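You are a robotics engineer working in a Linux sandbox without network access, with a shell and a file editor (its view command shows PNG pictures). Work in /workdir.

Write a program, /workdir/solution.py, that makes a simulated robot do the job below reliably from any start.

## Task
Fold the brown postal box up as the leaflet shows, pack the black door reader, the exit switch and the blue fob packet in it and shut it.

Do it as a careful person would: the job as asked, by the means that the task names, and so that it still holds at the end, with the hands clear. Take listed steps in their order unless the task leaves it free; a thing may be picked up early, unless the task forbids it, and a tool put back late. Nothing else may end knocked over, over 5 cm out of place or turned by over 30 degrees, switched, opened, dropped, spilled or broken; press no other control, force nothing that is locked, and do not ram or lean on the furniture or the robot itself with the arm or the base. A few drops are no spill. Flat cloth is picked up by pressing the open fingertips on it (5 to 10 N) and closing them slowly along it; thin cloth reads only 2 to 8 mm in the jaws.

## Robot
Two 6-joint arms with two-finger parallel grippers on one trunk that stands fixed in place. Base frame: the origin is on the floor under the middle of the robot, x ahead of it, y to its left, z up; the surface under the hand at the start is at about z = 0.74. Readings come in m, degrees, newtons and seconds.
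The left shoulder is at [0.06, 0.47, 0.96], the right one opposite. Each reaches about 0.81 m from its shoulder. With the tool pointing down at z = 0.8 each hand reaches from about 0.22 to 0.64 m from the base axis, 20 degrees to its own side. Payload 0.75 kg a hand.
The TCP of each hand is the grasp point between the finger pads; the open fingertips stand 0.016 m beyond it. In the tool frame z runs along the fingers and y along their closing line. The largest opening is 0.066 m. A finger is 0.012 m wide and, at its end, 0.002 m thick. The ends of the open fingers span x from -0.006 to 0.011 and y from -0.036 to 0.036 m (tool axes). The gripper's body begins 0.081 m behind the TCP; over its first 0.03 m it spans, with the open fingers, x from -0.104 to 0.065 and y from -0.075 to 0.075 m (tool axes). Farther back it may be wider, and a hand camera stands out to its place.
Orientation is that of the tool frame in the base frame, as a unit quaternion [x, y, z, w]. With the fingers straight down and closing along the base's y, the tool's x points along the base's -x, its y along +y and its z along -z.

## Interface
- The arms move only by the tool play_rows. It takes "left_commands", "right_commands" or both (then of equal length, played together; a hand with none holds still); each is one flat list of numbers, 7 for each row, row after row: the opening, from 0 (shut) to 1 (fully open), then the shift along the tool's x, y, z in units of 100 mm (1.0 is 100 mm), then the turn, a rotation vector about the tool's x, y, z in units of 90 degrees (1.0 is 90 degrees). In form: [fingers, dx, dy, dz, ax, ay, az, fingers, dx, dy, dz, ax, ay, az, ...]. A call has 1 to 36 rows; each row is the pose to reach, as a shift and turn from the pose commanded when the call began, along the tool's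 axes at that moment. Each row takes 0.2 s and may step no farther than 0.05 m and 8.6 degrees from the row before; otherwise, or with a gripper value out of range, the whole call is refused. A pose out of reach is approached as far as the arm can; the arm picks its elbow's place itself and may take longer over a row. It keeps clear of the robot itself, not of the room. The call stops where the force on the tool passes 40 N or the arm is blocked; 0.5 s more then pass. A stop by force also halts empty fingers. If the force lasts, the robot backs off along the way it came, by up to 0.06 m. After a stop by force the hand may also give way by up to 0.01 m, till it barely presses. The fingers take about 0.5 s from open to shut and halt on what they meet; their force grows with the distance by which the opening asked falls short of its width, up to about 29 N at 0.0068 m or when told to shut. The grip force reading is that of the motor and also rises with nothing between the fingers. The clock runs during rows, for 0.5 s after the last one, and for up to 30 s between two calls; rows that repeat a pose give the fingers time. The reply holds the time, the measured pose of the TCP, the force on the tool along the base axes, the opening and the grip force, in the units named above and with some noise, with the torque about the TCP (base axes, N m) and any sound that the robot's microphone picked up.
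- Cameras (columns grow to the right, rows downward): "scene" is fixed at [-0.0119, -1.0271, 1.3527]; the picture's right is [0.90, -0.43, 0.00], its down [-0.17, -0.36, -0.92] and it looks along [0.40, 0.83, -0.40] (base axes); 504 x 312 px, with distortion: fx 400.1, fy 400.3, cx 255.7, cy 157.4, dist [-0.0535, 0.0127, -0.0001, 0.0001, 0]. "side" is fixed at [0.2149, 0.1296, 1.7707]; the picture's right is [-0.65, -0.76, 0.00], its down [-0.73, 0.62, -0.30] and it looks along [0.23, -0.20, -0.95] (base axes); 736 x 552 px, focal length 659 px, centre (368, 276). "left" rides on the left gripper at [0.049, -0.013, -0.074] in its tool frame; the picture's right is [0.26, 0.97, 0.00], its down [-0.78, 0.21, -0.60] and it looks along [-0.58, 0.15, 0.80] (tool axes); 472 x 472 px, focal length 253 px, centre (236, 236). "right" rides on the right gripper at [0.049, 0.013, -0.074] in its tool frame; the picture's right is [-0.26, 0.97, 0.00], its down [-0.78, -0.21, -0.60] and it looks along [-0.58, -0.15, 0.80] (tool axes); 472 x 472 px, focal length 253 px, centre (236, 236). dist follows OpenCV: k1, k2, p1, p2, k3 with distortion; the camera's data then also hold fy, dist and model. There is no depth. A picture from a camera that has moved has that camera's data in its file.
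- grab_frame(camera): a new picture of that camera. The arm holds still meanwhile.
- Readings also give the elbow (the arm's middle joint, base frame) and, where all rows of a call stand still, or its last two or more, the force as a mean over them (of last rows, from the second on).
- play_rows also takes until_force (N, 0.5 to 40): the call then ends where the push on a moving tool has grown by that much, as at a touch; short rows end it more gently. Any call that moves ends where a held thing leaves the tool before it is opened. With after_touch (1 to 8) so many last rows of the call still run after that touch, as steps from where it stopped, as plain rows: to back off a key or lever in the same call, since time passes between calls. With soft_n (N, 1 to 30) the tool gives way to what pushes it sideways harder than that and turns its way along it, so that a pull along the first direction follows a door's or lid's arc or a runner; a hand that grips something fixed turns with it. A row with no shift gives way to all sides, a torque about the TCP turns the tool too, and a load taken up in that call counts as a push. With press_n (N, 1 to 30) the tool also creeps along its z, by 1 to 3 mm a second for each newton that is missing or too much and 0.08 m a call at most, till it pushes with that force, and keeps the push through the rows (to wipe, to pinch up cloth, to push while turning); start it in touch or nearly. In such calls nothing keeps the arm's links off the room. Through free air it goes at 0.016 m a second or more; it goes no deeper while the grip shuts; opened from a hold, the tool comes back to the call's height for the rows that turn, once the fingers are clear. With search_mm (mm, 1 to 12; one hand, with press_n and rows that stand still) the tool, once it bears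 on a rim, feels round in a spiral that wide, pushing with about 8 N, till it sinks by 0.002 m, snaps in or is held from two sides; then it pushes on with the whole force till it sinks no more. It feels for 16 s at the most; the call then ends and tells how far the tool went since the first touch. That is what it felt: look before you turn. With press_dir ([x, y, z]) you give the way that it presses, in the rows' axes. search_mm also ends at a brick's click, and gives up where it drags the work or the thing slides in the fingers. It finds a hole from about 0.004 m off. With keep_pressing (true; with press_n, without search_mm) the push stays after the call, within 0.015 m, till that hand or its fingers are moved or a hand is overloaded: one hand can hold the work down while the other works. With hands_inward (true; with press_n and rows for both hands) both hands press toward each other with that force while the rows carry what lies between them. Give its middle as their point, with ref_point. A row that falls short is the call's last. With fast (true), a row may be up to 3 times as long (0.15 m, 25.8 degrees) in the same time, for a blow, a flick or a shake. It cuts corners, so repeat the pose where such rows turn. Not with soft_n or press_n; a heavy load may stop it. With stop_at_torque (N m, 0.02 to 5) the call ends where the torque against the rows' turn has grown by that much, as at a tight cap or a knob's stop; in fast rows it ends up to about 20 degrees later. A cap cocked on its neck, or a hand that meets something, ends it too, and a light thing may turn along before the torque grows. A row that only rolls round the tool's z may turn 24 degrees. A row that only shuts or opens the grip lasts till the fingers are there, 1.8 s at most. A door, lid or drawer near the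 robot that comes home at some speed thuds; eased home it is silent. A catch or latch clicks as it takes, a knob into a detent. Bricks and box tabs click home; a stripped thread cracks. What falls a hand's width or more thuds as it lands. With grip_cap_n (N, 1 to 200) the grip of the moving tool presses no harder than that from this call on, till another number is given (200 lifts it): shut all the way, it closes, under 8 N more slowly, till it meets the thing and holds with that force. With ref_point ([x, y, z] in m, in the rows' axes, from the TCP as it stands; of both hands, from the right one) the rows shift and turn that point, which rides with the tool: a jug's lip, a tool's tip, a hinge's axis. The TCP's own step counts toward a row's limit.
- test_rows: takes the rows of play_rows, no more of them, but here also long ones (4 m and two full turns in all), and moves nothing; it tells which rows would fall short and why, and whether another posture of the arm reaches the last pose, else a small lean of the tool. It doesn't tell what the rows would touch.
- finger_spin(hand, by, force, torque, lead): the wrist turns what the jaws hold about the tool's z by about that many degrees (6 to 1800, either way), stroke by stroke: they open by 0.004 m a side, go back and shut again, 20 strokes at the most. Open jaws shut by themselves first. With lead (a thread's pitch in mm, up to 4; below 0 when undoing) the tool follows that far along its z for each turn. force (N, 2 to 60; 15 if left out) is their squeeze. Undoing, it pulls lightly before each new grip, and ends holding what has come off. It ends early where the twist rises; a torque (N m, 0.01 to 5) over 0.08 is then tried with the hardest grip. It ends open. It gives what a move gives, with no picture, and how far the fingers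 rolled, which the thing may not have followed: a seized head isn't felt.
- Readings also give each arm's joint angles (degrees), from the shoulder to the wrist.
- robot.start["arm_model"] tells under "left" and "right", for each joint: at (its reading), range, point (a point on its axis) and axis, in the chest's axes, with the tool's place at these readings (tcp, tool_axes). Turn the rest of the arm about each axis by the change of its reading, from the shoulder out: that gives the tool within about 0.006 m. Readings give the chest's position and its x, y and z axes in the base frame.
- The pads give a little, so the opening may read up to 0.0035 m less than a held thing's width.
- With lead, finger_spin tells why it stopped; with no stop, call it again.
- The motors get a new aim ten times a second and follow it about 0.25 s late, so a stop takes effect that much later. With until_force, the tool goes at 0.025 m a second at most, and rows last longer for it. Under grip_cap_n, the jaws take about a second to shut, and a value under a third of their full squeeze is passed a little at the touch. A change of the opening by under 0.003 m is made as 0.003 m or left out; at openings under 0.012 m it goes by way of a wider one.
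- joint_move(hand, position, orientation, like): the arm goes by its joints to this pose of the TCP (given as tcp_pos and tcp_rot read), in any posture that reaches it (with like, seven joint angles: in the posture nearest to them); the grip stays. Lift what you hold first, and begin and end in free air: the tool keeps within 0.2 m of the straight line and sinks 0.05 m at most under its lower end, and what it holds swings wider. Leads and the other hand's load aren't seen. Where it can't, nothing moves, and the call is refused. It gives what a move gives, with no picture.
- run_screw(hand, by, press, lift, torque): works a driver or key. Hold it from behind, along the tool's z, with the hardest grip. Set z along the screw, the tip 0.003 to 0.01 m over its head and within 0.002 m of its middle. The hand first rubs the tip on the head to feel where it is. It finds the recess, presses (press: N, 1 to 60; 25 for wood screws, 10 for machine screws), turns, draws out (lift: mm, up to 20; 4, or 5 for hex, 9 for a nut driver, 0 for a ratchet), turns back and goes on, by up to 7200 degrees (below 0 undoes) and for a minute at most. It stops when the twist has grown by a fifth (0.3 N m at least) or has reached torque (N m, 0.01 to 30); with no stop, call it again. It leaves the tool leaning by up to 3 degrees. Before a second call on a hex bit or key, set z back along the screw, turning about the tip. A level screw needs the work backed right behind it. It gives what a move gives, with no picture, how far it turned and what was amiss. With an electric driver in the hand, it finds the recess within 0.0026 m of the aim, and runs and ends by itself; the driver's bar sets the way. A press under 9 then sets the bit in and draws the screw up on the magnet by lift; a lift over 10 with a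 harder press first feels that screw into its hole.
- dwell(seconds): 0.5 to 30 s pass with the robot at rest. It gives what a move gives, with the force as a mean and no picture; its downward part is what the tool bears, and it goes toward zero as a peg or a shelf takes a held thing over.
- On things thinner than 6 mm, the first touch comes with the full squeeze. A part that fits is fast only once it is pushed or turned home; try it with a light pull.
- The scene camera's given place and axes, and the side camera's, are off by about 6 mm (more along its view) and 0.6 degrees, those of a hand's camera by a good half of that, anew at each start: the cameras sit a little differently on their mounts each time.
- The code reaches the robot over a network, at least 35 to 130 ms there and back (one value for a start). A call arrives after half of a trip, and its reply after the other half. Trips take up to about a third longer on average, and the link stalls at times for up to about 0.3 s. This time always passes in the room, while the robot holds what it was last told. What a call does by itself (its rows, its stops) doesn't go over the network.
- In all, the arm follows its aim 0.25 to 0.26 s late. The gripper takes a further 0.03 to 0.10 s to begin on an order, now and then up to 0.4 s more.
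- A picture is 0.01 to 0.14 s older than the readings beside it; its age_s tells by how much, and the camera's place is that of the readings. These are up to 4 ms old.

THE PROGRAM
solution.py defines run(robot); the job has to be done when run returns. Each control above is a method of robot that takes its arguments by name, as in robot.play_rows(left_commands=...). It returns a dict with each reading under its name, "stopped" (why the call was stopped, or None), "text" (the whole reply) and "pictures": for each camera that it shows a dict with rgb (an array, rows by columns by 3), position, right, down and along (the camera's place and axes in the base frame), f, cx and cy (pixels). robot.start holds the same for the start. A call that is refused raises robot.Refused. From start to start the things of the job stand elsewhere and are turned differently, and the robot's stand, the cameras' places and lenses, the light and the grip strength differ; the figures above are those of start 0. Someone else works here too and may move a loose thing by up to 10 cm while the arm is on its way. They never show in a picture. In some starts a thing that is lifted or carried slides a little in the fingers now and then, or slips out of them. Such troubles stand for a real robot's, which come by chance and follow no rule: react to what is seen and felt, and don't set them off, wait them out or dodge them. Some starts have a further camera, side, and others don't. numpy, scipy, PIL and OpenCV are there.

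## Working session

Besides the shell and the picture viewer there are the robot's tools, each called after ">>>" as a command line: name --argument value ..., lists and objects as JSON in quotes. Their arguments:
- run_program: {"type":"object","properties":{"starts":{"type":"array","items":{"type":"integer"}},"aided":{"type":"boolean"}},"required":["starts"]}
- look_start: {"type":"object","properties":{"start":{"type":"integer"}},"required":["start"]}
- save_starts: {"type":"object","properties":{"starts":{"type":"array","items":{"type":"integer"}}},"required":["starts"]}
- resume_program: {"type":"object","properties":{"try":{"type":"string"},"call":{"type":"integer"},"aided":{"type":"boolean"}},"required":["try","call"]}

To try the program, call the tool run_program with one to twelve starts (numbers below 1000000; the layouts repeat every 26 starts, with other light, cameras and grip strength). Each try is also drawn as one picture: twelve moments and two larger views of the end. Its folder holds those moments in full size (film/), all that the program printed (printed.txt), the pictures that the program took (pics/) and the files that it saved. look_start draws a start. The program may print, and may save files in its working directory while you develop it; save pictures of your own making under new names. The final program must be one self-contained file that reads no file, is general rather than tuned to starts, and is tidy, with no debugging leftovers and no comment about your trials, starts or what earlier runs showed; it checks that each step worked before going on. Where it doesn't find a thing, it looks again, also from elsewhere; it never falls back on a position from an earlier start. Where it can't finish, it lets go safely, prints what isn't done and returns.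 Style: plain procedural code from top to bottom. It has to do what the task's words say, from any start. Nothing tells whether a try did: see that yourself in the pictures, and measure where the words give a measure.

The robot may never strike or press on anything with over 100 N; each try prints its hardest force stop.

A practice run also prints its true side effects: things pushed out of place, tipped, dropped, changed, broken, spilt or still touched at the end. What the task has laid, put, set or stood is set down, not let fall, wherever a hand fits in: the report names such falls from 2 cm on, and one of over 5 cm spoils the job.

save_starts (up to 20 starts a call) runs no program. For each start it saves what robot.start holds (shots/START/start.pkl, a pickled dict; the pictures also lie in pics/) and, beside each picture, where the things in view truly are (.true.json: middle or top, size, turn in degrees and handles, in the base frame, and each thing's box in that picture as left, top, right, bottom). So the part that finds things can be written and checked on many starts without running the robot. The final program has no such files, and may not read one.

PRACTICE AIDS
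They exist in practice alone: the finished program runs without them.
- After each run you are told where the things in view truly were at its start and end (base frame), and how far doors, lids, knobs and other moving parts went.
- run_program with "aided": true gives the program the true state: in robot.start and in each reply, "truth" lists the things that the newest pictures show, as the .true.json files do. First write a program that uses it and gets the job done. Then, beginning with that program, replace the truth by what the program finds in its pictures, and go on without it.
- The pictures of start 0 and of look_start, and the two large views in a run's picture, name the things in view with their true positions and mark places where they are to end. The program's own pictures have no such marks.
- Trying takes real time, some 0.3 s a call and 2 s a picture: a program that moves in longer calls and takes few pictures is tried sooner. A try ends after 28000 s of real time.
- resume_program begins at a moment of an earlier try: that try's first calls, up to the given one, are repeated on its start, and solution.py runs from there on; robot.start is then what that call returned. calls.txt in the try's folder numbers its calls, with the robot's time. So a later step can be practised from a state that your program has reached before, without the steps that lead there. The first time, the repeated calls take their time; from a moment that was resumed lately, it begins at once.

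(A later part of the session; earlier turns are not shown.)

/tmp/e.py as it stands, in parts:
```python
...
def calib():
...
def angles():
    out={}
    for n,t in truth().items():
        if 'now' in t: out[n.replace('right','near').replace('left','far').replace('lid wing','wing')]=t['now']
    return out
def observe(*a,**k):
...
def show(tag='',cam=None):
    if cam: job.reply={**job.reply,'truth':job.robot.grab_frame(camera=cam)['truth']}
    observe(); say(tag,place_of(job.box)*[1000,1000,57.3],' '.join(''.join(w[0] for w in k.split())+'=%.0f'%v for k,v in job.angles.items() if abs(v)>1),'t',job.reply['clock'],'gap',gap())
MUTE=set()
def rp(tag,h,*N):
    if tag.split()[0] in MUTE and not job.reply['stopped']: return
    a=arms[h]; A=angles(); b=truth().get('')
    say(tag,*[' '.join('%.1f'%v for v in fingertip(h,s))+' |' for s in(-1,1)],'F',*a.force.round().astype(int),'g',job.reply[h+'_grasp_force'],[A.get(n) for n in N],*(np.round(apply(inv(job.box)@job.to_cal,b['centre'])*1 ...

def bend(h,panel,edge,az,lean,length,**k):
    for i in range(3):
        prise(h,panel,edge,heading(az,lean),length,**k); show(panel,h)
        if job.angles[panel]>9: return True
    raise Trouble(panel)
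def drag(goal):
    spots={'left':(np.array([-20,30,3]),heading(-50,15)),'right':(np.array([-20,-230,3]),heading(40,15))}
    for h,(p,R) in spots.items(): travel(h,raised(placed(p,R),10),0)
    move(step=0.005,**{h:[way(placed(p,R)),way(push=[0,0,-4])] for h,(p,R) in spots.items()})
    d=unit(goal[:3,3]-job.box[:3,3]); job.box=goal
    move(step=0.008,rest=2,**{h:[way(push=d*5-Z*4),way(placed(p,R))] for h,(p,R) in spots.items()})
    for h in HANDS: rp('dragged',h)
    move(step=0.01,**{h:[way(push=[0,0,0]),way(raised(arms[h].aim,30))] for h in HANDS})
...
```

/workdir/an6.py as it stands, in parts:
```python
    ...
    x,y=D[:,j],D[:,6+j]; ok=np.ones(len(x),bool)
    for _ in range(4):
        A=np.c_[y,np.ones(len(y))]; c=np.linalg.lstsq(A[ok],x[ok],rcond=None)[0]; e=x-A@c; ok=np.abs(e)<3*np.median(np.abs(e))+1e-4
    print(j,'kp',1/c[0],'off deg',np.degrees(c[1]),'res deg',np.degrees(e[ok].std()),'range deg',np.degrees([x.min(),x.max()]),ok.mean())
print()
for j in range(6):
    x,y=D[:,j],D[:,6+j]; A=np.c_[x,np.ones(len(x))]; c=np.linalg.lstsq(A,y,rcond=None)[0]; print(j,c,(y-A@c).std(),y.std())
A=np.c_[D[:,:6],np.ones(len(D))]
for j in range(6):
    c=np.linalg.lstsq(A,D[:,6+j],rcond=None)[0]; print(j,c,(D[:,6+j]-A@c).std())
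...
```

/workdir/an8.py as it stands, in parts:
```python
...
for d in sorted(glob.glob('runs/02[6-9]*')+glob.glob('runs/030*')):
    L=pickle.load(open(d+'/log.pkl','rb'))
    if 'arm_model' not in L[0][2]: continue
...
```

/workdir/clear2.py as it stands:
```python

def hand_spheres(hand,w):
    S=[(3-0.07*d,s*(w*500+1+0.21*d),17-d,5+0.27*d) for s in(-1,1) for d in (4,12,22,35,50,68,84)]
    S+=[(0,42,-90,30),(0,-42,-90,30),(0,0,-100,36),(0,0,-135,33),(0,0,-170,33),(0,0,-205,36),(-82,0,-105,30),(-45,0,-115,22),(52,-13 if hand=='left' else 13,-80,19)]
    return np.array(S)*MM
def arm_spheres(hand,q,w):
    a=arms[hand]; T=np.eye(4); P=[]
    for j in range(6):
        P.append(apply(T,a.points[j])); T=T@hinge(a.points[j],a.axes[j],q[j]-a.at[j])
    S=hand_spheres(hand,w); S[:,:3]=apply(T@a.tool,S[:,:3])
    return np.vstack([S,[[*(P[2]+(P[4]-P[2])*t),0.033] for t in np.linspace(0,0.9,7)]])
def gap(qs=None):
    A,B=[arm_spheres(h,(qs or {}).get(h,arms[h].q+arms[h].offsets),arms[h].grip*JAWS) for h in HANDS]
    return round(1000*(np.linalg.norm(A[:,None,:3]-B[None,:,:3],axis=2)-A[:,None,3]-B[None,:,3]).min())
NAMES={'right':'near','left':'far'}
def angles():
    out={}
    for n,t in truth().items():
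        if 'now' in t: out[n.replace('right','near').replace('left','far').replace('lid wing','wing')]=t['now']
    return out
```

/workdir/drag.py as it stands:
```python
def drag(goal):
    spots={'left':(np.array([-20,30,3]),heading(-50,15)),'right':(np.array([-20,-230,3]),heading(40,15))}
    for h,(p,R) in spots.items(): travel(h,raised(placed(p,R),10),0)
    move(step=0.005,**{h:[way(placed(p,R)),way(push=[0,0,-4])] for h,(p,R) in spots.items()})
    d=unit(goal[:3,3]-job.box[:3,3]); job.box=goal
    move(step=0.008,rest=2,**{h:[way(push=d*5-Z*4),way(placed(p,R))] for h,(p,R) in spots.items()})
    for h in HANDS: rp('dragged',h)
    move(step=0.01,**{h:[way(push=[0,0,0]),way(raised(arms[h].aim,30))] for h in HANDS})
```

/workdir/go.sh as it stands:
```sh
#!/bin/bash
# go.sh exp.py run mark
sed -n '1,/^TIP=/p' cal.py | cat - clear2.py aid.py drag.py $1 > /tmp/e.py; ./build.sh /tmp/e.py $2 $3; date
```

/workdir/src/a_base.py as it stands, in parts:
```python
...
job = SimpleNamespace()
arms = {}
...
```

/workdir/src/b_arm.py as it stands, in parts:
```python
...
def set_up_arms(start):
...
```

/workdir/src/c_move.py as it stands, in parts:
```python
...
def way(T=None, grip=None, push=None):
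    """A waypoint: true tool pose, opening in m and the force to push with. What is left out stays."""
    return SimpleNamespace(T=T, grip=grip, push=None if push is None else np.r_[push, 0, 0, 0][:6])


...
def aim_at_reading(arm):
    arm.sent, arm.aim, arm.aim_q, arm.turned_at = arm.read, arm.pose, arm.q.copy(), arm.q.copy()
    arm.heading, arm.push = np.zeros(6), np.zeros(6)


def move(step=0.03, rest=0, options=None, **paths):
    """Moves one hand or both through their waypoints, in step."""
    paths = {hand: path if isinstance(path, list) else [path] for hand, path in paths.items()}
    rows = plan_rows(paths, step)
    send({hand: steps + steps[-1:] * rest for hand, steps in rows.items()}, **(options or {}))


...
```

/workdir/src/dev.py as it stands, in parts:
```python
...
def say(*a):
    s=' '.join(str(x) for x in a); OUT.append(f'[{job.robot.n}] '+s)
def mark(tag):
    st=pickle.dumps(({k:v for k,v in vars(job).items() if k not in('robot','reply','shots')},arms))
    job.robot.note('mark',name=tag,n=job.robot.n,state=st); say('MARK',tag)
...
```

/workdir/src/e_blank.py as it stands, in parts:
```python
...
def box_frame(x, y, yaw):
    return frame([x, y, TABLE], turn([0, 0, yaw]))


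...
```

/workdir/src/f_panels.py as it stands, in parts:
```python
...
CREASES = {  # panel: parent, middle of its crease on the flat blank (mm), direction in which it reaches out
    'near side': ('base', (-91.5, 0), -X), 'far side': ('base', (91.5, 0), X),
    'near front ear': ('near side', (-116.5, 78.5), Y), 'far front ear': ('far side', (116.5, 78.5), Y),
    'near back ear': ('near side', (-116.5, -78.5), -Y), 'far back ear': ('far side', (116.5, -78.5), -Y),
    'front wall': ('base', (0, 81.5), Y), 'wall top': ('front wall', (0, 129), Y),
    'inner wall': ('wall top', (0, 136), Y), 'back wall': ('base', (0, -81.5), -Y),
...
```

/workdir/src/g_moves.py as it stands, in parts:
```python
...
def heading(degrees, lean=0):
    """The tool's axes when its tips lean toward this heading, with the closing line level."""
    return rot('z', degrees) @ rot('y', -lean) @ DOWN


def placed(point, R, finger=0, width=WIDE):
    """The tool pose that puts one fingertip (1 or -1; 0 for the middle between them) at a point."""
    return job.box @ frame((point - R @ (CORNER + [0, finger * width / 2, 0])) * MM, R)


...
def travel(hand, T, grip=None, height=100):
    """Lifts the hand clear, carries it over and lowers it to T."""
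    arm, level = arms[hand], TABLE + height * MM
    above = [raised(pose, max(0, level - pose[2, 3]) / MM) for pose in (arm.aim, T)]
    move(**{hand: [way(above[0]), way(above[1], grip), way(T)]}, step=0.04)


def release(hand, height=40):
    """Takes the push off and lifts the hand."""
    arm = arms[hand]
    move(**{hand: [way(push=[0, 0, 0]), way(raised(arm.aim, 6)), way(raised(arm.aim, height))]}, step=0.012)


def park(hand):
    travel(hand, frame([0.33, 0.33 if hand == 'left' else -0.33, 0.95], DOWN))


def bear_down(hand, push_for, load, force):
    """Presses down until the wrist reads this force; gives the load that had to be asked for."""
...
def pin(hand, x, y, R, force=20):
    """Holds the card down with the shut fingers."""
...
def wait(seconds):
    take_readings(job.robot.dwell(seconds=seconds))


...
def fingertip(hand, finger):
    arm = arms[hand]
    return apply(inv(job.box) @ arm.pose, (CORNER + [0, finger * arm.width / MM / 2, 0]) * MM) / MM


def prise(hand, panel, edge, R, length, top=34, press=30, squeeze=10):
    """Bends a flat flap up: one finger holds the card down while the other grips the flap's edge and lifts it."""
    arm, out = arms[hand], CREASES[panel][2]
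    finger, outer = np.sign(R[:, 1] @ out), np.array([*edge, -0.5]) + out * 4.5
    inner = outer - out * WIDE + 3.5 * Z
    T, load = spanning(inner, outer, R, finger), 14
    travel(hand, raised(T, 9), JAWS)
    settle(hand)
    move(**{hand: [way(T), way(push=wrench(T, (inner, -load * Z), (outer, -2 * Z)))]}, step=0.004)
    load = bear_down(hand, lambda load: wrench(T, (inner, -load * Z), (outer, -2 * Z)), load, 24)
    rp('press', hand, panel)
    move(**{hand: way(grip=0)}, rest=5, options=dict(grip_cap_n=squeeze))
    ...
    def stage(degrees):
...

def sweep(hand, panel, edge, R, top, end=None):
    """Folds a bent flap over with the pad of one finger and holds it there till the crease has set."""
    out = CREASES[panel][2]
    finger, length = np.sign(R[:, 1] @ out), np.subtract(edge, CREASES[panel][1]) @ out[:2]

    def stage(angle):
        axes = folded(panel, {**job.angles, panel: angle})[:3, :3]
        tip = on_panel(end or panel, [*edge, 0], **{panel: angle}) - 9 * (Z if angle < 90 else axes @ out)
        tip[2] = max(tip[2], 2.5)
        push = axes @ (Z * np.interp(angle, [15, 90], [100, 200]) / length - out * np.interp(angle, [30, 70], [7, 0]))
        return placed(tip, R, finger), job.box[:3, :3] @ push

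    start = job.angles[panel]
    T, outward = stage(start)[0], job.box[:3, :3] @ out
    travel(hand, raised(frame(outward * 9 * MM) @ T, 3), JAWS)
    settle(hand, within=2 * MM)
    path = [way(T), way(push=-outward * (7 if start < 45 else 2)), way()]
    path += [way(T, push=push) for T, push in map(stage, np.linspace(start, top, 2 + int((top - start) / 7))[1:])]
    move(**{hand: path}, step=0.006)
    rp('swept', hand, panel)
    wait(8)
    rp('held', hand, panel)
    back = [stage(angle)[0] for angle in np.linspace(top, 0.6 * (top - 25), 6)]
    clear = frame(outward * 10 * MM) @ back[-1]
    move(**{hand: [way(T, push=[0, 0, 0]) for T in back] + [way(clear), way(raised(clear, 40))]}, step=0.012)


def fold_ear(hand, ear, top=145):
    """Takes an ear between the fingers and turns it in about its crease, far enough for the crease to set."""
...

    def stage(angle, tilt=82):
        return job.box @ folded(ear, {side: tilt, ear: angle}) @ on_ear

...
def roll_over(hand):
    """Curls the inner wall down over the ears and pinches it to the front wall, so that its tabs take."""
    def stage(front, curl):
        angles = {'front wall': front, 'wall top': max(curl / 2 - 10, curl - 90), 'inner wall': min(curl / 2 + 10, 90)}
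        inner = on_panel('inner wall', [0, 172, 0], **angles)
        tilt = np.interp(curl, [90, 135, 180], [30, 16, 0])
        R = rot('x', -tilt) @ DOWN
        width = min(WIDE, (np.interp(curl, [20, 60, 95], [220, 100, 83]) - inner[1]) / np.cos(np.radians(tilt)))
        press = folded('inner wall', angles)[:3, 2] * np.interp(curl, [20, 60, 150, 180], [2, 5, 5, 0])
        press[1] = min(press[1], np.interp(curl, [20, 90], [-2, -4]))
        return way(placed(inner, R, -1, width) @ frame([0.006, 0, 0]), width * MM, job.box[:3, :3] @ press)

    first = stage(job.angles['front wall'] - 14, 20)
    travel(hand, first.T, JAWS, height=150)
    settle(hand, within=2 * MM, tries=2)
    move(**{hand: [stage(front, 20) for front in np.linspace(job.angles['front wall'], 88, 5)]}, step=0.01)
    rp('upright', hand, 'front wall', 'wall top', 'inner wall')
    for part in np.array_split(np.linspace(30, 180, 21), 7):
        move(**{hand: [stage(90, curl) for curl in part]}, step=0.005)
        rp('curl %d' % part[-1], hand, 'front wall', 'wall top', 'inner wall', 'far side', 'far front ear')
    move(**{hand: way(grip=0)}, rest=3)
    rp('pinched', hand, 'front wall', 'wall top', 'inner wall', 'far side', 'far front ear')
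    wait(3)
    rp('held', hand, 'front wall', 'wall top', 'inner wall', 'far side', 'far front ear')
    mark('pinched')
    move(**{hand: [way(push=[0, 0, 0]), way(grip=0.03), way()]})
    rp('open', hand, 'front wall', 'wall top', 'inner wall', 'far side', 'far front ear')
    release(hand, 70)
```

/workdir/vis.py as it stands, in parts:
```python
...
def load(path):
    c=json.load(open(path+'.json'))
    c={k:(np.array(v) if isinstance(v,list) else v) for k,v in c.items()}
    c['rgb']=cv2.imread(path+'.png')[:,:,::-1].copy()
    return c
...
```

>>> resume_program --try "runs/034_start22" --call 155 --aided true

```text
start 22: the program ran to its end; ended at 380 s after 16 calls; force stops 4, the hardest at 47 N; side effects: kitbox is still touched; picture: runs/035_start22/film.png
truly, at the start (base frame, m): brown postal box middle [0.45, 0.15, 0.741], turned -180.0 degrees; black door reader middle [0.512, -0.274, 0.757], turned -86.0 degrees; brown postal box inside top [0.45, 0.148, 0.743], turned -180.0 degrees; exit switch middle [0.427, -0.279, 0.757], turned -86.0 degrees; blue fob packet middle [0.344, -0.284, 0.756], turned -86.0 degrees; brown postal box lid flap middle [0.45, -0.153, 0.741], turned to 0.0 degrees (shut 90.0, open 0.0); order board middle [0.422, -0.279, 0.744], turned -86.0 degrees; brown postal box right back ear middle [0.335, 0.044, 0.741], turned to 0.0 degrees (shut 90.0, open 0.0); brown postal box right side middle [0.334, 0.15, 0.741], turned to 0.0 degrees (shut 90.0, open 0.0); brown postal box back wall middle [0.45, 0.044, 0.741], turned to -0.0 degrees (shut 90.0, open 0.0); brown postal box lid middle [0.45, -0.057, 0.741], turned to 0.0 degrees (shut 90.0, open 0.0); brown postal box right lid wing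 middle [0.345, -0.06, 0.741], turned to 0.0 degrees (shut 90.0, open 0.0); brown postal box right front ear middle [0.334, 0.257, 0.741], turned to -0.0 degrees (shut 90.0, open 0.0); brown postal box left lid wing middle [0.555, -0.06, 0.741], turned to 0.0 degrees (shut 90.0, open 0.0); brown postal box front wall middle [0.45, 0.255, 0.741], turned to -0.0 degrees (shut 90.0, open 0.0); brown postal box left back ear middle [0.565, 0.044, 0.741], turned to 0.0 degrees (shut 90.0, open 0.0)
truly, at the end (base frame, m): brown postal box middle [0.418, 0.118, 0.742], turned 179.0 degrees; black door reader middle [0.512, -0.274, 0.757], turned -86.0 degrees; brown postal box inside top [0.418, 0.116, 0.743], turned 179.0 degrees; exit switch middle [0.427, -0.279, 0.757], turned -86.0 degrees; blue fob packet middle [0.344, -0.284, 0.756], turned -86.0 degrees; brown postal box inner wall middle [0.42, 0.228, 0.811], turned to 30.7 degrees (shut 90.0, open 0.0); brown postal box back wall middle [0.417, 0.012, 0.741], turned to -0.0 degrees (shut 90.0, open 0.0); brown postal box right back ear middle [0.345, 0.036, 0.772], turned to 80.4 degrees (shut 90.0, open 0.0); brown postal box right side middle [0.32, 0.119, 0.765], turned to 74.4 degrees (shut 90.0, open 0.0); brown postal box wall top middle [0.42, 0.228, 0.784], turned to 7.9 degrees (shut 90.0, open 0.0); brown postal box left side middle [0.516, 0.117, 0.765], turned to 75.3 degrees (shut 90.0, open 0.0); brown postal box front wall middle [0.42, 0.213, 0.761], turned to 55.2 degrees (shut 90.0, open 0.0); brown postal box right front ear middle [0.35, 0.201, 0.772], turned to 82.9 degrees (shut 90.0, open 0.0); brown postal box left back ear middle [0.515, 0.011, 0.765], turned to 0.0 degrees (shut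 90.0, open 0.0); brown postal box left front ear middle [0.489, 0.199, 0.772], turned to 83.1 degrees (shut 90.0, open 0.0); brown postal box lid middle [0.415, -0.088, 0.741], turned to 0.0 degrees (shut 90.0, open 0.0)
truly, parts that move: brown postal box lid flap turns from 90 (shut) to 0 (open) degrees: 0 at the start, 0 to 0.1 on the way, 0.1 at the end; brown postal box right back ear turns from 90 (shut) to 0 (open) degrees: 0 at the start, 0 to 81 on the way, 80.4 at the end; brown postal box right side turns from 90 (shut) to 0 (open) degrees: 0 at the start, 0 to 75.7 on the way, 74.4 at the end; brown postal box back wall turns from 90 (shut) to 0 (open) degrees: -0 at the start, -0.1 to 0.1 on the way, -0 at the end; brown postal box lid turns from 90 (shut) to 0 (open) degrees: 0 at the start, -0.1 to 0.1 on the way, 0 at the end; brown postal box right lid wing turns from 90 (shut) to 0 (open) degrees: 0 at the start, 0 to 0 on the way, 0 at the end; brown postal box right front ear turns from 90 (shut) to 0 (open) degrees: -0 at the start, -0 to 120.3 on the way, 82.9 at the end; brown postal box left lid wing turns from 90 (shut) to 0 (open) degrees: 0 at the start, 0 to 0 on the way, 0 at the end
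```

```bash
cd /workdir; cat $(ls -d runs/* | tail -1)/out.txt | cut -c1-200
```

```text
[159] upright -7.9 71.6 91.9 | -7.3 128.8 58.9 | F -2 2 0 g 0.0 [86.7, 4.1, 22.8] 0 0 1  
[160] curl 45 -7.9 52.2 83.6 | -7.0 109.4 50.6 | F -2 2 3 g 0.0 [93.1, 9.9, 32.7, 74.0, 100.3] 0 0 1  
[161] curl 67 -7.8 42.9 70.3 | -7.5 94.3 40.5 | F -2 4 4 g 0.1 [96.2, 15.3, 45.6, 73.1, 114.0] 0 0 1  
[162] curl 90 -7.6 39.0 63.2 | -7.3 82.5 37.3 | F -6 9 18 g 0.4 [97.6, 19.4, 51.5, 71.7, 120.0] 1 0 1  
[163] curl 112 -5.8 37.3 63.0 | -5.0 77.9 42.5 | F 0 2 2 g 0.2 [96.8, 20.8, 51.7, 72.7, 118.9] 2 -1 1  stopped in row 3 (left hand): the force on the tool passed its limit at 47 N (the readings
[164] curl 135 -0.7 31.6 61.2 | 0.2 72.0 44.3 | F 2 0 3 g 1.0 [95.2, 19.9, 57.0, 73.7, 117.2] 7 -9 1  stopped in row 7 (left hand): the force on the tool passed its limit at 42 N (the readings
[165] curl 157 2.0 30.4 61.5 | 3.2 71.5 49.3 | F 0 1 2 g 0.6 [96.2, 18.4, 54.5, 74.2, 118.6] 8 -18 1  stopped in row 8 (left hand): the force on the tool passed its limit at 44 N (the readings
[166] curl 180 2.8 36.0 60.0 | 3.6 55.7 56.5 | F 1 0 5 g 1.6 [95.2, 20.4, 55.2, 75.5, 112.8] 8 -18 1  stopped in row 9 (left hand): the force on the tool passed its limit at 42 N (the readings
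[167] pinched 6.4 44.5 61.6 | 6.4 44.5 61.6 | F 0 -1 5 g 25.3 [90.1, 18.7, 56.0, 75.3, 99.2] 11 -20 1  
[168] held 6.5 44.6 61.8 | 6.5 44.6 61.8 | F 0 -2 4 g 25.6 [90.1, 18.5, 55.6, 75.3, 98.9] 11 -20 1  
[168] MARK pinched
[169] open 8.3 34.2 64.1 | 9.6 63.4 59.2 | F -1 1 2 g 0.0 [94.1, 16.6, 49.9, 75.4, 106.0] 11 -23 1  
[171]  [425.6 118.1  -0.6] ns=74 fs=75 nfe=83 ffe=83 nbe=80 fw=55 wt=8 iw=31 t 380.3 gap 56
[171] MARK rolled
```

```bash
cd /workdir; cut -c1-190 runs/024_start22/out.txt | head -30; cat e12.py | head -40
```

```text
[47] pin [1.8, -51.6, 7.3] F [-2.6 -4.4 30.8] [] ([0.446, 0.151, 0.741], 180.0, 0) gap 8 
[52] at 60 [[40.7, 20.8, 30.0], [106.7, 19.0, 29.0]] w 66.0 F [ 3.4 -2.2 -1.7] g 0.1 [10.6] ([0.447, 0.152, 0.741], -180.0, 0) 
[52] 45
[53] off [[79.8, 28.6, 67.6], [145.8, 27.9, 66.9]] w 66.0 F [-0.1  0.8 -1.7] g 0.0 [10.6] ([0.447, 0.152, 0.741], -180.0, 0) 
[54] dwell [[82.2, 29.6, 71.7], [148.2, 29.1, 71.3]] w 66.0 F [-0.6  0.4 -0.9] g 0.1 [10.7] ([0.447, 0.152, 0.741], -180.0, 0) 
[60] at 90 [[19.7, 31.1, 31.5], [85.6, 30.7, 30.2]] w 66.0 F [ 3.6 -1.2 -1.8] g 0.0 [7.6] ([0.447, 0.153, 0.741], -180.0, 0) 
[60] 36
[61] hold [[19.3, 30.9, 31.8], [85.2, 30.5, 30.5]] w 66.0 F [ 2.2 -1.5 -0.2] g 0.1 [7.6] ([0.447, 0.153, 0.741], -180.0, 0) 
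[62] hold [[19.1, 30.7, 32.3], [85.1, 30.1, 31.0]] w 66.0 F [ 2.4 -1.1 -1.1] g 0.0 [7.6] ([0.447, 0.153, 0.741], -180.0, 0) 
[63] hold [[18.9, 30.4, 32.6], [84.9, 29.9, 31.3]] w 66.0 F [ 2.5 -1.2 -0.4] g 0.1 [7.6] ([0.447, 0.153, 0.741], -180.0, 0) 
[64] off [[86.4, 38.2, 63.4], [152.4, 38.8, 62.5]] w 66.0 F [ 0.7 -0.5 -1.9] g 0.0 [7.8] ([0.447, 0.153, 0.741], -180.0, 0) 
[65] dwell [[88.5, 38.6, 67.1], [154.5, 39.3, 66.7]] w 66.0 F [ 2.  -0.3 -1.5] g 0.0 [7.8] ([0.447, 0.153, 0.741], -180.0, 0) 
[71] at 120 [[3.9, 25.1, 29.9], [69.9, 24.4, 30.2]] w 66.0 F [12.4 -2.7  1.9] g 0.6 [138.1] ([0.447, 0.154, 0.741], -179.0, 0) 
[71] 21
[72] off [[58.6, 22.9, 56.7], [124.6, 21.1, 54.9]] w 66.0 F [ 0.1 -1.  -1. ] g 0.3 [73.0] ([0.446, 0.154, 0.741], -179.0, 0) 
[73] dwell [[60.6, 22.9, 60.9], [126.5, 21.2, 59.6]] w 66.0 F [ 1.4 -1.1 -1.3] g 0.0 [73.0] ([0.446, 0.154, 0.741], -179.0, 0) 
[77] at 145 [[-13.4, 27.2, 22.1], [52.6, 25.9, 21.2]] w 66.0 F [ 2.9 -0.6 -1.2] g 0.1 [66.2] ([0.447, 0.154, 0.741], -179.0, 0) 
[77] 12
[78] off [[53.8, 31.0, 73.7], [119.8, 30.6, 73.9]] w 66.0 F [-0.7 -0.1 -1.3] g 0.0 [62.2] ([0.447, 0.154, 0.741], -179.0, 0) 
[79] dwell [[55.5, 31.2, 78.0], [121.5, 30.8, 78.4]] w 66.0 F [-1.2 -0.3 -0.8] g 0.0 [62.2] ([0.447, 0.154, 0.741], -179.0, 0) 
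[83] at 165 [[-1.8, 28.0, 25.6], [64.2, 28.3, 27.8]] w 66.0 F [ 2.8  1.3 17.5] g 0.4 [145.4] ([0.446, 0.154, 0.741], -179.0, 0) 
[83] 20
[84] off [[34.1, 31.0, 71.5], [100.1, 30.3, 71.0]] w 66.0 F [ 0.3  0.1 -1.3] g 0.0 [81.2] ([0.446, 0.154, 0.741], -179.0, 0) 
[85] dwell [[36.4, 31.2, 76.6], [102.4, 30.7, 76.4]] w 66.0 F [ 0.3  0.1 -1.2] g 0.2 [81.2] ([0.447, 0.154, 0.741], -179.0, 0) 
[85] MARK far
def vertex_at(p,R,c): return job.box@frame(np.array(p)*MM-R@(np.array(c)*MM),R)
def main(robot):
    N=('near side','far side'); W=0.066
    S={'left':1,'right':-1}
    R={'left':rot('y',8)@heading(-90,25),'right':rot('y',-8)@heading(90,28)}
    def P(h,th,r,z=0.0,follow=0.3):
        s=S[h]; F=folded('far side' if s>0 else 'near side',{'far side':th,'near side':th})
        return vertex_at(apply(F,np.array([s*r,0,z])*MM)/MM,rot('y',-0*s*th*follow)@rot('y',s*th*follow)@R[h],(8,33,17))
    def both(f): return {h:f(h) for h in HANDS}
    def rep(tag):
        for h in HANDS: say(tag,h,(apply(inv(job.box)@arms[h].pose,np.array([8,33,17])*MM)/MM),arms[h].force)
        A=angles(); b=truth().get(''); say('   ',[A.get(n) for n in N],b and (b['centre'],b['yaw'],b['tilt']),job.reply['stopped'] or '')
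    move(**both(lambda h:[way(P(h,0,146,60),W),way(P(h,0,146,5))])); settle(*HANDS); rep('above'); say(gap())
    move(step=0.004,**both(lambda h:[way(P(h,0,145,0)),way(push=[0,0,-2])])); rep('down')
    move(step=0.004,**both(lambda h:[way(P(h,0,139.5,0)),way(push=[-S[h]*6,0,-2])])); rep('in')
    move(step=0.004,**both(lambda h:[way(push=[-S[h]*15,0,-2])])); rep('squeeze')
    for t in (4,10,18,26,34,42):
        c,s=np.cos(np.radians(t)),np.sin(np.radians(t)); ft=min(3.8,t*0.22)
        move(step=0.004,**both(lambda h:[way(P(h,t,139.5),push=[-S[h]*(14*c+ft*s),0,-14*s+ft*c])])); rep(f'up {t}')
    move(step=0.004,**both(lambda h:[way(P(h,25,139.5),push=[-S[h]*5,0,-2]),way(P(h,22,150),push=[0,0,0])])); rep('off')
    job.reply=robot.dwell(seconds=10); rep('dwell')
    mark('sides')
```

```bash
cd /workdir && python3 - <<'E'
s=open('src/g_moves.py').read()
s=s.replace('''def sweep(hand, panel, edge, R, top, end=None):''','''def sweep(hand, panel, edge, R, top, end=None, firm=0):''')
s=s.replace('''    rp('swept', hand, panel)
''','''    rp('swept', hand, panel)
    if firm:
        bear_down(hand, lambda load: -load * Z - 7 * outward, 4, firm)
        rp('firm', hand, panel)
''')
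s=s.replace("def stage(angle, tilt=82):","def stage(angle, tilt=84):")
open('src/g_moves.py','w').write(s)
E
cat > e23.py <<'E'
def main(robot):
    MUTE.update(['press','squeeze','lifted','dragged','forked','turned'])
    set_up_arms(robot.start); job.shots=[]; calib(); show('cal','left')
    x=max(0.39,job.box[0,3]-0.095); drag(box_frame(x,x-0.185,0)); show('moved'); mark('moved')
    travel('right',placed(np.array([0,-280,100]),heading(30,10)))
    bend('left','far side',(139.5,0),-90,5,48)
    bend('left','near side',(-139.5,0),-90,5,48)
    park('left'); pin('right',0,-66,heading(65,42)); show('pinned','left'); mark('pinned')
    sweep('left','far side',(139.5,35),heading(-90,18),146,firm=22); show('','left')
    sweep('left','near side',(-139.5,35),heading(-90,18),146,firm=22); show('','left'); mark('sides')
    if min(job.angles['far side'],job.angles['near side'])<80: return
    MUTE.add('held')
    park('left'); release('right'); pin('right',-20,-265,heading(60,30),14); show('pinned','left'); mark('lidpin')
    for e in ('far front ear','near front ear','near back ear','far back ear'):
        fold_ear('left',e); show('','left')
    mark('ears'); release('right')
    bend('left','inner wall',(0,183),0,0,50,top=45)
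    pin('right',5,-58,heading(75,42)); show('pinned','left'); mark('basepin')
    sweep('left','front wall',(0,183),heading(0,0),88,'inner wall'); show('','left'); mark('front')
    roll_over('left'); show('','left'); mark('rolled')
E
python3 - <<'E'
s=open('/workdir/src/g_moves.py').read()
s=s.replace("""'far side', 'far front ear')
    move(**{hand: way(grip=0)}, rest=3)""","""'far side', 'far front ear')
        if job.reply['stopped']:
            return
    move(**{hand: way(grip=0)}, rest=3)""")
s=s.replace("[stage(90, curl) for curl in part]","[stage(np.interp(curl, [60, 150], [84, 90]), curl) for curl in part]")
s=s.replace("np.linspace(job.angles['front wall'], 88, 5)","np.linspace(job.angles['front wall'], 84, 5)")
open('/workdir/src/g_moves.py','w').write(s)
E
./go.sh e23.py
```

```text
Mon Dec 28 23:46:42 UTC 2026
```

>>> run_program --starts '[22]' --aided true

```text
start 22: the program ran to its end; ended at 281 s after 121 calls; force stops 0; side effects: kitbox lid is still touched; picture: runs/036_start22/film.png
truly, at the start (base frame, m): brown postal box middle [0.45, 0.15, 0.741], turned -180.0 degrees; black door reader middle [0.512, -0.274, 0.757], turned -86.0 degrees; brown postal box inside top [0.45, 0.148, 0.743], turned -180.0 degrees; exit switch middle [0.427, -0.279, 0.757], turned -86.0 degrees; blue fob packet middle [0.344, -0.284, 0.756], turned -86.0 degrees; brown postal box lid flap middle [0.45, -0.153, 0.741], turned to 0.0 degrees (shut 90.0, open 0.0); order board middle [0.422, -0.279, 0.744], turned -86.0 degrees; brown postal box right back ear middle [0.335, 0.044, 0.741], turned to 0.0 degrees (shut 90.0, open 0.0); brown postal box right side middle [0.334, 0.15, 0.741], turned to 0.0 degrees (shut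 90.0, open 0.0); brown postal box back wall middle [0.45, 0.044, 0.741], turned to -0.0 degrees (shut 90.0, open 0.0); brown postal box lid middle [0.45, -0.057, 0.741], turned to 0.0 degrees (shut 90.0, open 0.0); brown postal box right lid wing middle [0.345, -0.06, 0.741], turned to 0.0 degrees (shut 90.0, open 0.0); brown postal box right front ear middle [0.334, 0.257, 0.741], turned to -0.0 degrees (shut 90.0, open 0.0); brown postal box left lid wing middle [0.555, -0.06, 0.741], turned to 0.0 degrees (shut 90.0, open 0.0); brown postal box front wall middle [0.45, 0.255, 0.741], turned to -0.0 degrees (shut 90.0, open 0.0); brown postal box left back ear middle [0.565, 0.044, 0.741], turned to 0.0 degrees (shut 90.0, open 0.0)
truly, at the end (base frame, m): brown postal box middle [0.406, 0.197, 0.742], turned -179.0 degrees; black door reader middle [0.512, -0.274, 0.757], turned -86.0 degrees; brown postal box inside top [0.406, 0.196, 0.743], turned -179.0 degrees; exit switch middle [0.427, -0.279, 0.757], turned -86.0 degrees; blue fob packet middle [0.344, -0.284, 0.756], turned -86.0 degrees; brown postal box lid flap middle [0.412, -0.105, 0.741], turned to 0.1 degrees (shut 90.0, open 0.0); brown postal box right back ear middle [0.339, 0.113, 0.769], turned to 81.3 degrees (shut 90.0, open 0.0); brown postal box lid middle [0.41, -0.009, 0.741], turned to -0.0 degrees (shut 90.0, open 0.0); brown postal box right lid wing middle [0.305, -0.014, 0.742], turned to 0.1 degrees (shut 90.0, open 0.0); brown postal box back wall middle [0.408, 0.091, 0.741], turned to -0.0 degrees (shut 90.0, open 0.0); brown postal box right side middle [0.311, 0.195, 0.765], turned to 82.4 degrees (shut 90.0, open 0.0); brown postal box left lid wing middle [0.516, -0.01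, 0.742], turned to 0.0 degrees (shut 90.0, open 0.0); brown postal box right front ear middle [0.338, 0.277, 0.769], turned to 84.3 degrees (shut 90.0, open 0.0); brown postal box left back ear middle [0.52, 0.101, 0.763], turned to -41.2 degrees (shut 90.0, open 0.0); brown postal box left side middle [0.5, 0.199, 0.765], turned to 82.7 degrees (shut 90.0, open 0.0); order board middle [0.422, -0.279, 0.744], turned -86.0 degrees
truly, parts that move: brown postal box lid flap turns from 90 (shut) to 0 (open) degrees: 0 at the start, 0 to 0.1 on the way, 0.1 at the end; brown postal box right back ear turns from 90 (shut) to 0 (open) degrees: 0 at the start, -55.4 to 139.6 on the way, 81.3 at the end; brown postal box right side turns from 90 (shut) to 0 (open) degrees: 0 at the start, 0 to 153.7 on the way, 82.4 at the end; brown postal box back wall turns from 90 (shut) to 0 (open) degrees: -0 at the start, -0 to 0.6 on the way, -0 at the end; brown postal box lid turns from 90 (shut) to 0 (open) degrees: 0 at the start, -0.1 to 0.2 on the way, -0 at the end; brown postal box right lid wing turns from 90 (shut) to 0 (open) degrees: 0 at the start, 0 to 0.1 on the way, 0.1 at the end; brown postal box right front ear turns from 90 (shut) to 0 (open) degrees: -0 at the start, -55.4 to 143.5 on the way, 84.3 at the end; brown postal box left lid wing turns from 90 (shut) to 0 (open) degrees: 0 at the start, 0 to 0 on the way, 0 at the end
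EXC
```

```bash
cd /workdir; cat $(ls -d runs/* | tail -1)/out.txt | cut -c1-200 | tail -n +3
```

```text
[26] cal [457.8 149.4   0.1]  t 43.6 gap 503
[31] moved [406.6 195.    2.2]  t 56.7 gap 118
[31] MARK moved
[46] far side [399.9 193.9   1.9] fs=15 t 86.8 gap 118
[60] near side [408.2 192.    1.8] ns=14 fs=15 t 114.8 gap 118
[66] pinned [409.7 194.1   1.8] ns=14 fs=15 t 125.0 gap 159
[66] MARK pinned
[71] swept -4.6 35.6 27.5 | 61.4 35.5 28.4 | F 3 1 5 g 0.1 [134.8] -4 2 1  
[72] firm -8.0 36.4 22.7 | 58.0 35.5 22.9 | F 2 5 19 g 0.1 [144.6] -4 2 1 ('gap', 14) 
[73] held -13.2 37.2 15.5 | 52.7 35.6 14.8 | F 8 1 12 g 0.1 [159.7] -4 2 1 ('gap', 10) 
[75]  [405.6 196.8   3.7] ns=14 fs=94 ffe=-41 fbe=-41 t 151.4 gap 72
[79] swept -59.8 36.0 26.5 | 6.2 37.2 26.3 | F -5 2 9 g 0.1 [135.7] 6 -2 1 ('gap', 14) 
[82] firm -55.4 36.4 20.6 | 10.6 38.3 19.9 | F -4 -6 18 g 0.0 [147.8] 6 -2 1 ('gap', 12) 
[83] held -56.6 39.0 16.3 | 9.4 40.8 15.1 | F 0 -5 11 g 0.4 [153.7] 6 -2 1 ('gap', 12) 
[85]  [411.5 196.1   1.5] ns=91 fs=94 nfe=-29 ffe=-41 nbe=-29 fbe=-41 t 177.5 gap 67
[85] MARK sides
[92] pinned [411.3 196.3   1.7] ns=91 fs=94 nfe=-29 ffe=-41 nbe=-29 fbe=-41 t 189.7 gap 310
[92] MARK lidpin
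[102]  [411.7 196.3   1.5] ns=91 fs=83 nfe=-29 ffe=82 nbe=-29 fbe=-41 t 220.5 gap 244
[111]  [413.1 197.    1.4] ns=82 fs=83 nfe=84 ffe=82 nbe=-29 fbe=-41 t 250.8 gap 239
[121]  [413.1 196.8   1.4] ns=82 fs=83 nfe=84 ffe=82 nbe=81 fbe=-41 t 281.2 gap 84
[121] Traceback (most recent call last):
  File "solution.py", line 737, in run
    main(L)
    ~~~~^^^
  File "solution.py", line 835, in main
    fold_ear('left',e); show('','left')
    ~~~~~~~~^^^^^^^^^^
  File "solution.py", line 665, in fold_ear
    travel(hand, first @ frame([0, 0, -0.03]), 0.03)
    ~~~~~~^^^^^^^^^^^^^^^^^^^^^^^^^^^^^^^^^^^^^^^^^^
  File "solution.py", line 536, in travel
    move(**{hand: [way(above[0]), way(above[1], grip), way(T)]}, step=0.04)
    ~~~~^^^^^^^^^^^^^^^^^^^^^^^^^^^^^^^^^^^^^^^^^^^^^^^^^^^^^^^^^^^^^^^^^^^
  File "solution.py", line 216, in move
    rows = plan_rows(paths, step)
  File "solution.py", line 171, in plan_rows
    raise Trouble(f'the {hand} hand cannot reach {arm.aim[:3, 3].round(3)}')
<run_path>.Trouble: the left hand cannot reach [0.5 0.1 0.8]
```

```bash
cd /workdir && cat > tr.py <<'E'
import pickle,sys,glob
d=sys.argv[1]; a,b=int(sys.argv[2]),int(sys.argv[3]); names=sys.argv[4:]
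d=glob.glob(f'runs/{d}*')[0]
L=pickle.load(open(d+'/log.pkl','rb'))
n0=[r['n'] for k,t,r in L if k=='note']
n=int(open(d+'/solution.py').read().split('\nN0 = ')[1].split()[0]) if '\nN0 = ' in open(d+'/solution.py').read() else 0
for k,arg,r in L[1:]:
    if k=='note': continue
    n+=1
    if a<=n<=b:
        A={''.join(w[0] for w in t['name'].replace('brown postal box','').replace('right','near').replace('left','far').replace('lid wing','wing').split()):t.get('now') for t in r.get('truth',[])}
        print(n,k[:4],[A.get(x) for x in names],r.get('left_wrist_force',''),r.get('left_grip_width',''),(r.get('stopped') or '')[:60])
E
python3 tr.py 036 86 121 fs ffe ns nfe nbe
```

```text
86 play [94.3, -41.3, 91.1, -28.8, -28.9] [-0.5, -1.2, -1.6] 0.066 
87 play [94.2, -41.3, 91.1, -28.8, -28.9] [0.4, -0.1, -0.9] 0.066 
88 play [None, None, None, -28.8, -28.9] [0.1, 0.7, -1.5] 0.066 
89 play [None, None, None, -28.8, -28.9] [0.1, -0.3, -1.5] 0.066 
90 play [None, None, None, -28.8, -28.9] [0.2, -0.4, -1.0] 0.066 
91 play [None, None, None, -28.8, -28.9] [0.2, -0.6, -1.2] 0.066 
92 grab [None, None, None, -28.8, -28.9]   
93 play [94.2, -41.3, None, None, -28.9] [-2.2, -0.4, -0.9] 0.0341 
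94 play [94.2, -41.3, None, None, -28.9] [-0.3, -0.9, 0.6] 0.031 
95 play [94.2, -41.3, None, None, -28.9] [0.7, -0.3, 0.2] 0.031 
96 play [94.2, -41.3, None, None, -28.9] [-0.1, -0.4, 1.5] 0.004 
97 play [87.3, 17.2, None, None, -28.8] [2.7, 0.6, -0.8] 0.0042 
98 play [85.1, 77.9, None, -28.8, None] [-2.2, 2.5, 0.4] 0.0042 
99 play [82.8, 140.9, None, None, None] [-2.5, 1.5, 0.3] 0.004 
100 dwel [82.8, 142.0, None, None, None] [-2.9, 1.3, 0.6] 0.004 
101 play [82.7, 81.8, None, -28.8, None] [-0.2, -0.1, -1.5] 0.022 
102 grab [82.7, 81.8, None, -28.8, None]   
103 play [None, 81.8, 91.1, -28.8, None] [1.0, -1.0, -1.3] 0.0279 
104 play [None, 81.8, 91.1, -28.8, None] [-0.5, -0.4, 1.5] 0.031 
105 play [None, 81.8, 90.3, -28.8, None] [-0.8, 0.3, 1.6] 0.004 
106 play [None, 81.8, 86.8, 26.4, None] [-1.3, -0.3, 0.0] 0.004 
107 play [None, 81.8, 85.5, 85.6, None] [-2.0, 1.4, 1.5] 0.004 
108 play [None, 81.8, 83.6, 142.5, -28.8] [0.5, 0.5, 0.8] 0.004 
109 dwel [None, 81.8, 83.0, 143.5, -28.8] [0.9, 0.0, 0.4] 0.004 
110 play [None, 81.8, 82.3, 84.3, None] [-1.3, 0.8, -2.5] 0.022 
111 grab [None, 81.8, 82.3, 84.3, None]   
112 play [82.7, None, 82.3, 84.3, -28.8] [-0.1, 1.3, 0.9] 0.0279 
113 play [82.7, None, 82.3, 84.3, -28.8] [1.1, 0.2, 0.8] 0.031 
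114 play [82.7, None, 82.3, 84.3, -28.8] [-0.4, 0.1, 1.4] 0.031 
115 play [82.7, None, 82.4, 84.3, -23.7] [-0.9, 0.7, 1.0] 0.0042 
116 play [82.7, None, 85.3, 84.3, 24.5] [-2.7, 2.9, 0.5] 0.004 
117 play [82.7, None, 86.4, 84.3, 82.0] [0.7, -2.9, -1.7] 0.0042 
118 play [82.7, None, 83.8, 84.3, 139.1] [2.9, -1.8, -1.6] 0.0042 
119 dwel [82.7, 81.8, 82.9, 84.3, 139.6] [1.7, -2.5, -0.7] 0.0042 
120 play [82.7, None, 82.4, 84.3, 81.3] [-0.1, 0.1, -1.7] 0.022 
121 grab [82.7, None, 82.4, 84.3, 81.3]   
```

```bash
cd /workdir; python3 - <<'E'
s=open('src/g_moves.py').read()
s=s.replace('''def sweep(hand, panel, edge, R, top, end=None, firm=0):''','''def sweep(hand, panel, edge, R, top, end=None):''')
a=s.index("    if firm:"); b=s.index("    rp('held', hand, panel)")
s=s[:a]+'''    for _ in range(4):
        if top > 135:
            reached = 180 - np.degrees(np.arcsin(min(1, (fingertip(hand, finger)[2] - 1.5) / (length - 11))))
            arm.push = arm.push - np.clip(0.45 * (top - reached), -5, 5) * np.r_[0.3 * outward + Z, 0, 0, 0]
            move(**{hand: way()})
            rp('firm %d' % reached, hand, panel)
        wait(1.5)
'''+s[b:]
s=s.replace('''    out = CREASES[panel][2]
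    finger, length''','''    arm, out = arms[hand], CREASES[panel][2]
    finger, length''')
s=s.replace("def stage(angle, tilt=84):","def stage(angle, tilt=91):")
s=s.replace("np.linspace(top, 0.6 * (top - 25), 6)]\n    clear","np.linspace(top, 0.6 * (top - 22), 6)]\n    clear")
open('src/g_moves.py','w').write(s)
E
cat > e24.py <<'E'
def main(robot):
    MUTE.update(['press','squeeze','lifted','dragged','forked','turned']); observe()
    sweep('left','far side',(139.5,35),heading(-90,18),148); show('','left')
    sweep('left','near side',(-139.5,35),heading(-90,18),148); show('','left'); mark('sides')
    if min(job.angles['far side'],job.angles['near side'])<83: return
    MUTE.add('held')
    park('left'); release('right'); pin('right',-20,-265,heading(60,30),14); show('pinned','left'); mark('lidpin')
    for e in ('far front ear','near front ear','near back ear','far back ear'):
        try: fold_ear('left',e); show('','left')
        except Trouble as t: say(t); aim_at_reading(arms['left'])
    mark('ears'); release('right')
    bend('left','inner wall',(0,183),0,0,50,top=45)
    pin('right',5,-58,heading(75,42)); show('pinned','left'); mark('basepin')
    sweep('left','front wall',(0,183),heading(0,0),88,'inner wall'); show('','left'); mark('front')
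    roll_over('left'); show('','left'); mark('rolled')
E
./go.sh e24.py runs/036_start22 pinned
```

```text
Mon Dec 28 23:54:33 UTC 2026resume call 66
```

>>> resume_program --try "runs/036_start22" --call 66 --aided true

```text
start 22: the program ran to its end; ended at 364 s after 110 calls; force stops 0; side effects: kitbox is still touched; picture: runs/037_start22/film.png
truly, at the start (base frame, m): brown postal box middle [0.45, 0.15, 0.741], turned -180.0 degrees; black door reader middle [0.512, -0.274, 0.757], turned -86.0 degrees; brown postal box inside top [0.45, 0.148, 0.743], turned -180.0 degrees; exit switch middle [0.427, -0.279, 0.757], turned -86.0 degrees; blue fob packet middle [0.344, -0.284, 0.756], turned -86.0 degrees; brown postal box lid flap middle [0.45, -0.153, 0.741], turned to 0.0 degrees (shut 90.0, open 0.0); order board middle [0.422, -0.279, 0.744], turned -86.0 degrees; brown postal box right back ear middle [0.335, 0.044, 0.741], turned to 0.0 degrees (shut 90.0, open 0.0); brown postal box right side middle [0.334, 0.15, 0.741], turned to 0.0 degrees (shut 90.0, open 0.0); brown postal box back wall middle [0.45, 0.044, 0.741], turned to -0.0 degrees (shut 90.0, open 0.0); brown postal box lid middle [0.45, -0.057, 0.741], turned to 0.0 degrees (shut 90.0, open 0.0); brown postal box right lid wing middle [0.345, -0.06, 0.741], turned to 0.0 degrees (shut 90.0, open 0.0); brown postal box right front ear middle [0.334, 0.257, 0.741], turned to -0.0 degrees (shut 90.0, open 0.0); brown postal box left lid wing middle [0.555, -0.06, 0.741], turned to 0.0 degrees (shut 90.0, open 0.0); brown postal box front wall middle [0.45, 0.255, 0.741], turned to -0.0 degrees (shut 90.0, open 0.0); brown postal box left back ear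 middle [0.565, 0.044, 0.741], turned to 0.0 degrees (shut 90.0, open 0.0)
truly, at the end (base frame, m): brown postal box middle [0.41, 0.183, 0.741], turned -180.0 degrees; black door reader middle [0.512, -0.274, 0.757], turned -86.0 degrees; brown postal box inside top [0.41, 0.181, 0.743], turned -180.0 degrees; exit switch middle [0.427, -0.279, 0.757], turned -86.0 degrees; blue fob packet middle [0.344, -0.284, 0.756], turned -86.0 degrees; brown postal box inner wall middle [0.41, 0.273, 0.797], turned to 69.4 degrees (shut 90.0, open 0.0); brown postal box back wall middle [0.41, 0.077, 0.742], turned to 0.1 degrees (shut 90.0, open 0.0); brown postal box wall top middle [0.41, 0.294, 0.783], turned to 31.6 degrees (shut 90.0, open 0.0); brown postal box right back ear middle [0.344, 0.1, 0.767], turned to 81.0 degrees (shut 90.0, open 0.0); brown postal box front wall middle [0.41, 0.279, 0.761], turned to 52.0 degrees (shut 90.0, open 0.0); brown postal box left front ear middle [0.473, 0.263, 0.767], turned to 85.3 degrees (shut 90.0, open 0.0); brown postal box right front ear middle [0.346, 0.263, 0.767], turned to 85.4 degrees (shut 90.0, open 0.0); brown postal box left back ear middle [0.509, 0.078, 0.765], turned to -13.0 degrees (shut 90.0, open 0.0); brown postal box left side middle [0.503, 0.183, 0.766], turned to 87.3 degrees (shut 90.0, open 0.0); brown postal box right side middle [0.317, 0.183, 0.766], turned to 87.5 degrees (shut 90.0, open 0.0); brown postal box lid middle [0.41, -0.024, 0.742], turned to -0.1 degrees (shut 90.0, open 0.0)
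truly, parts that move: brown postal box lid flap turns from 90 (shut) to 0 (open) degrees: 0 at the start, 0 to 0.1 on the way, 0.1 at the end; brown postal box right back ear turns from 90 (shut) to 0 (open) degrees: 0 at the start, -28.1 to 138.7 on the way, 81 at the end; brown postal box right side turns from 90 (shut) to 0 (open) degrees: 0 at the start, 0 to 146.8 on the way, 87.5 at the end; brown postal box back wall turns from 90 (shut) to 0 (open) degrees: -0 at the start, -0 to 0.6 on the way, 0.1 at the end; brown postal box lid turns from 90 (shut) to 0 (open) degrees: 0 at the start, -0.1 to 0.1 on the way, -0.1 at the end; brown postal box right lid wing turns from 90 (shut) to 0 (open) degrees: 0 at the start, 0 to 0.1 on the way, 0.1 at the end; brown postal box right front ear turns from 90 (shut) to 0 (open) degrees: -0 at the start, -28.2 to 140.4 on the way, 85.4 at the end; brown postal box left lid wing turns from 90 (shut) to 0 (open) degrees: 0 at the start, 0 to 0 on the way, 0 at the end
```

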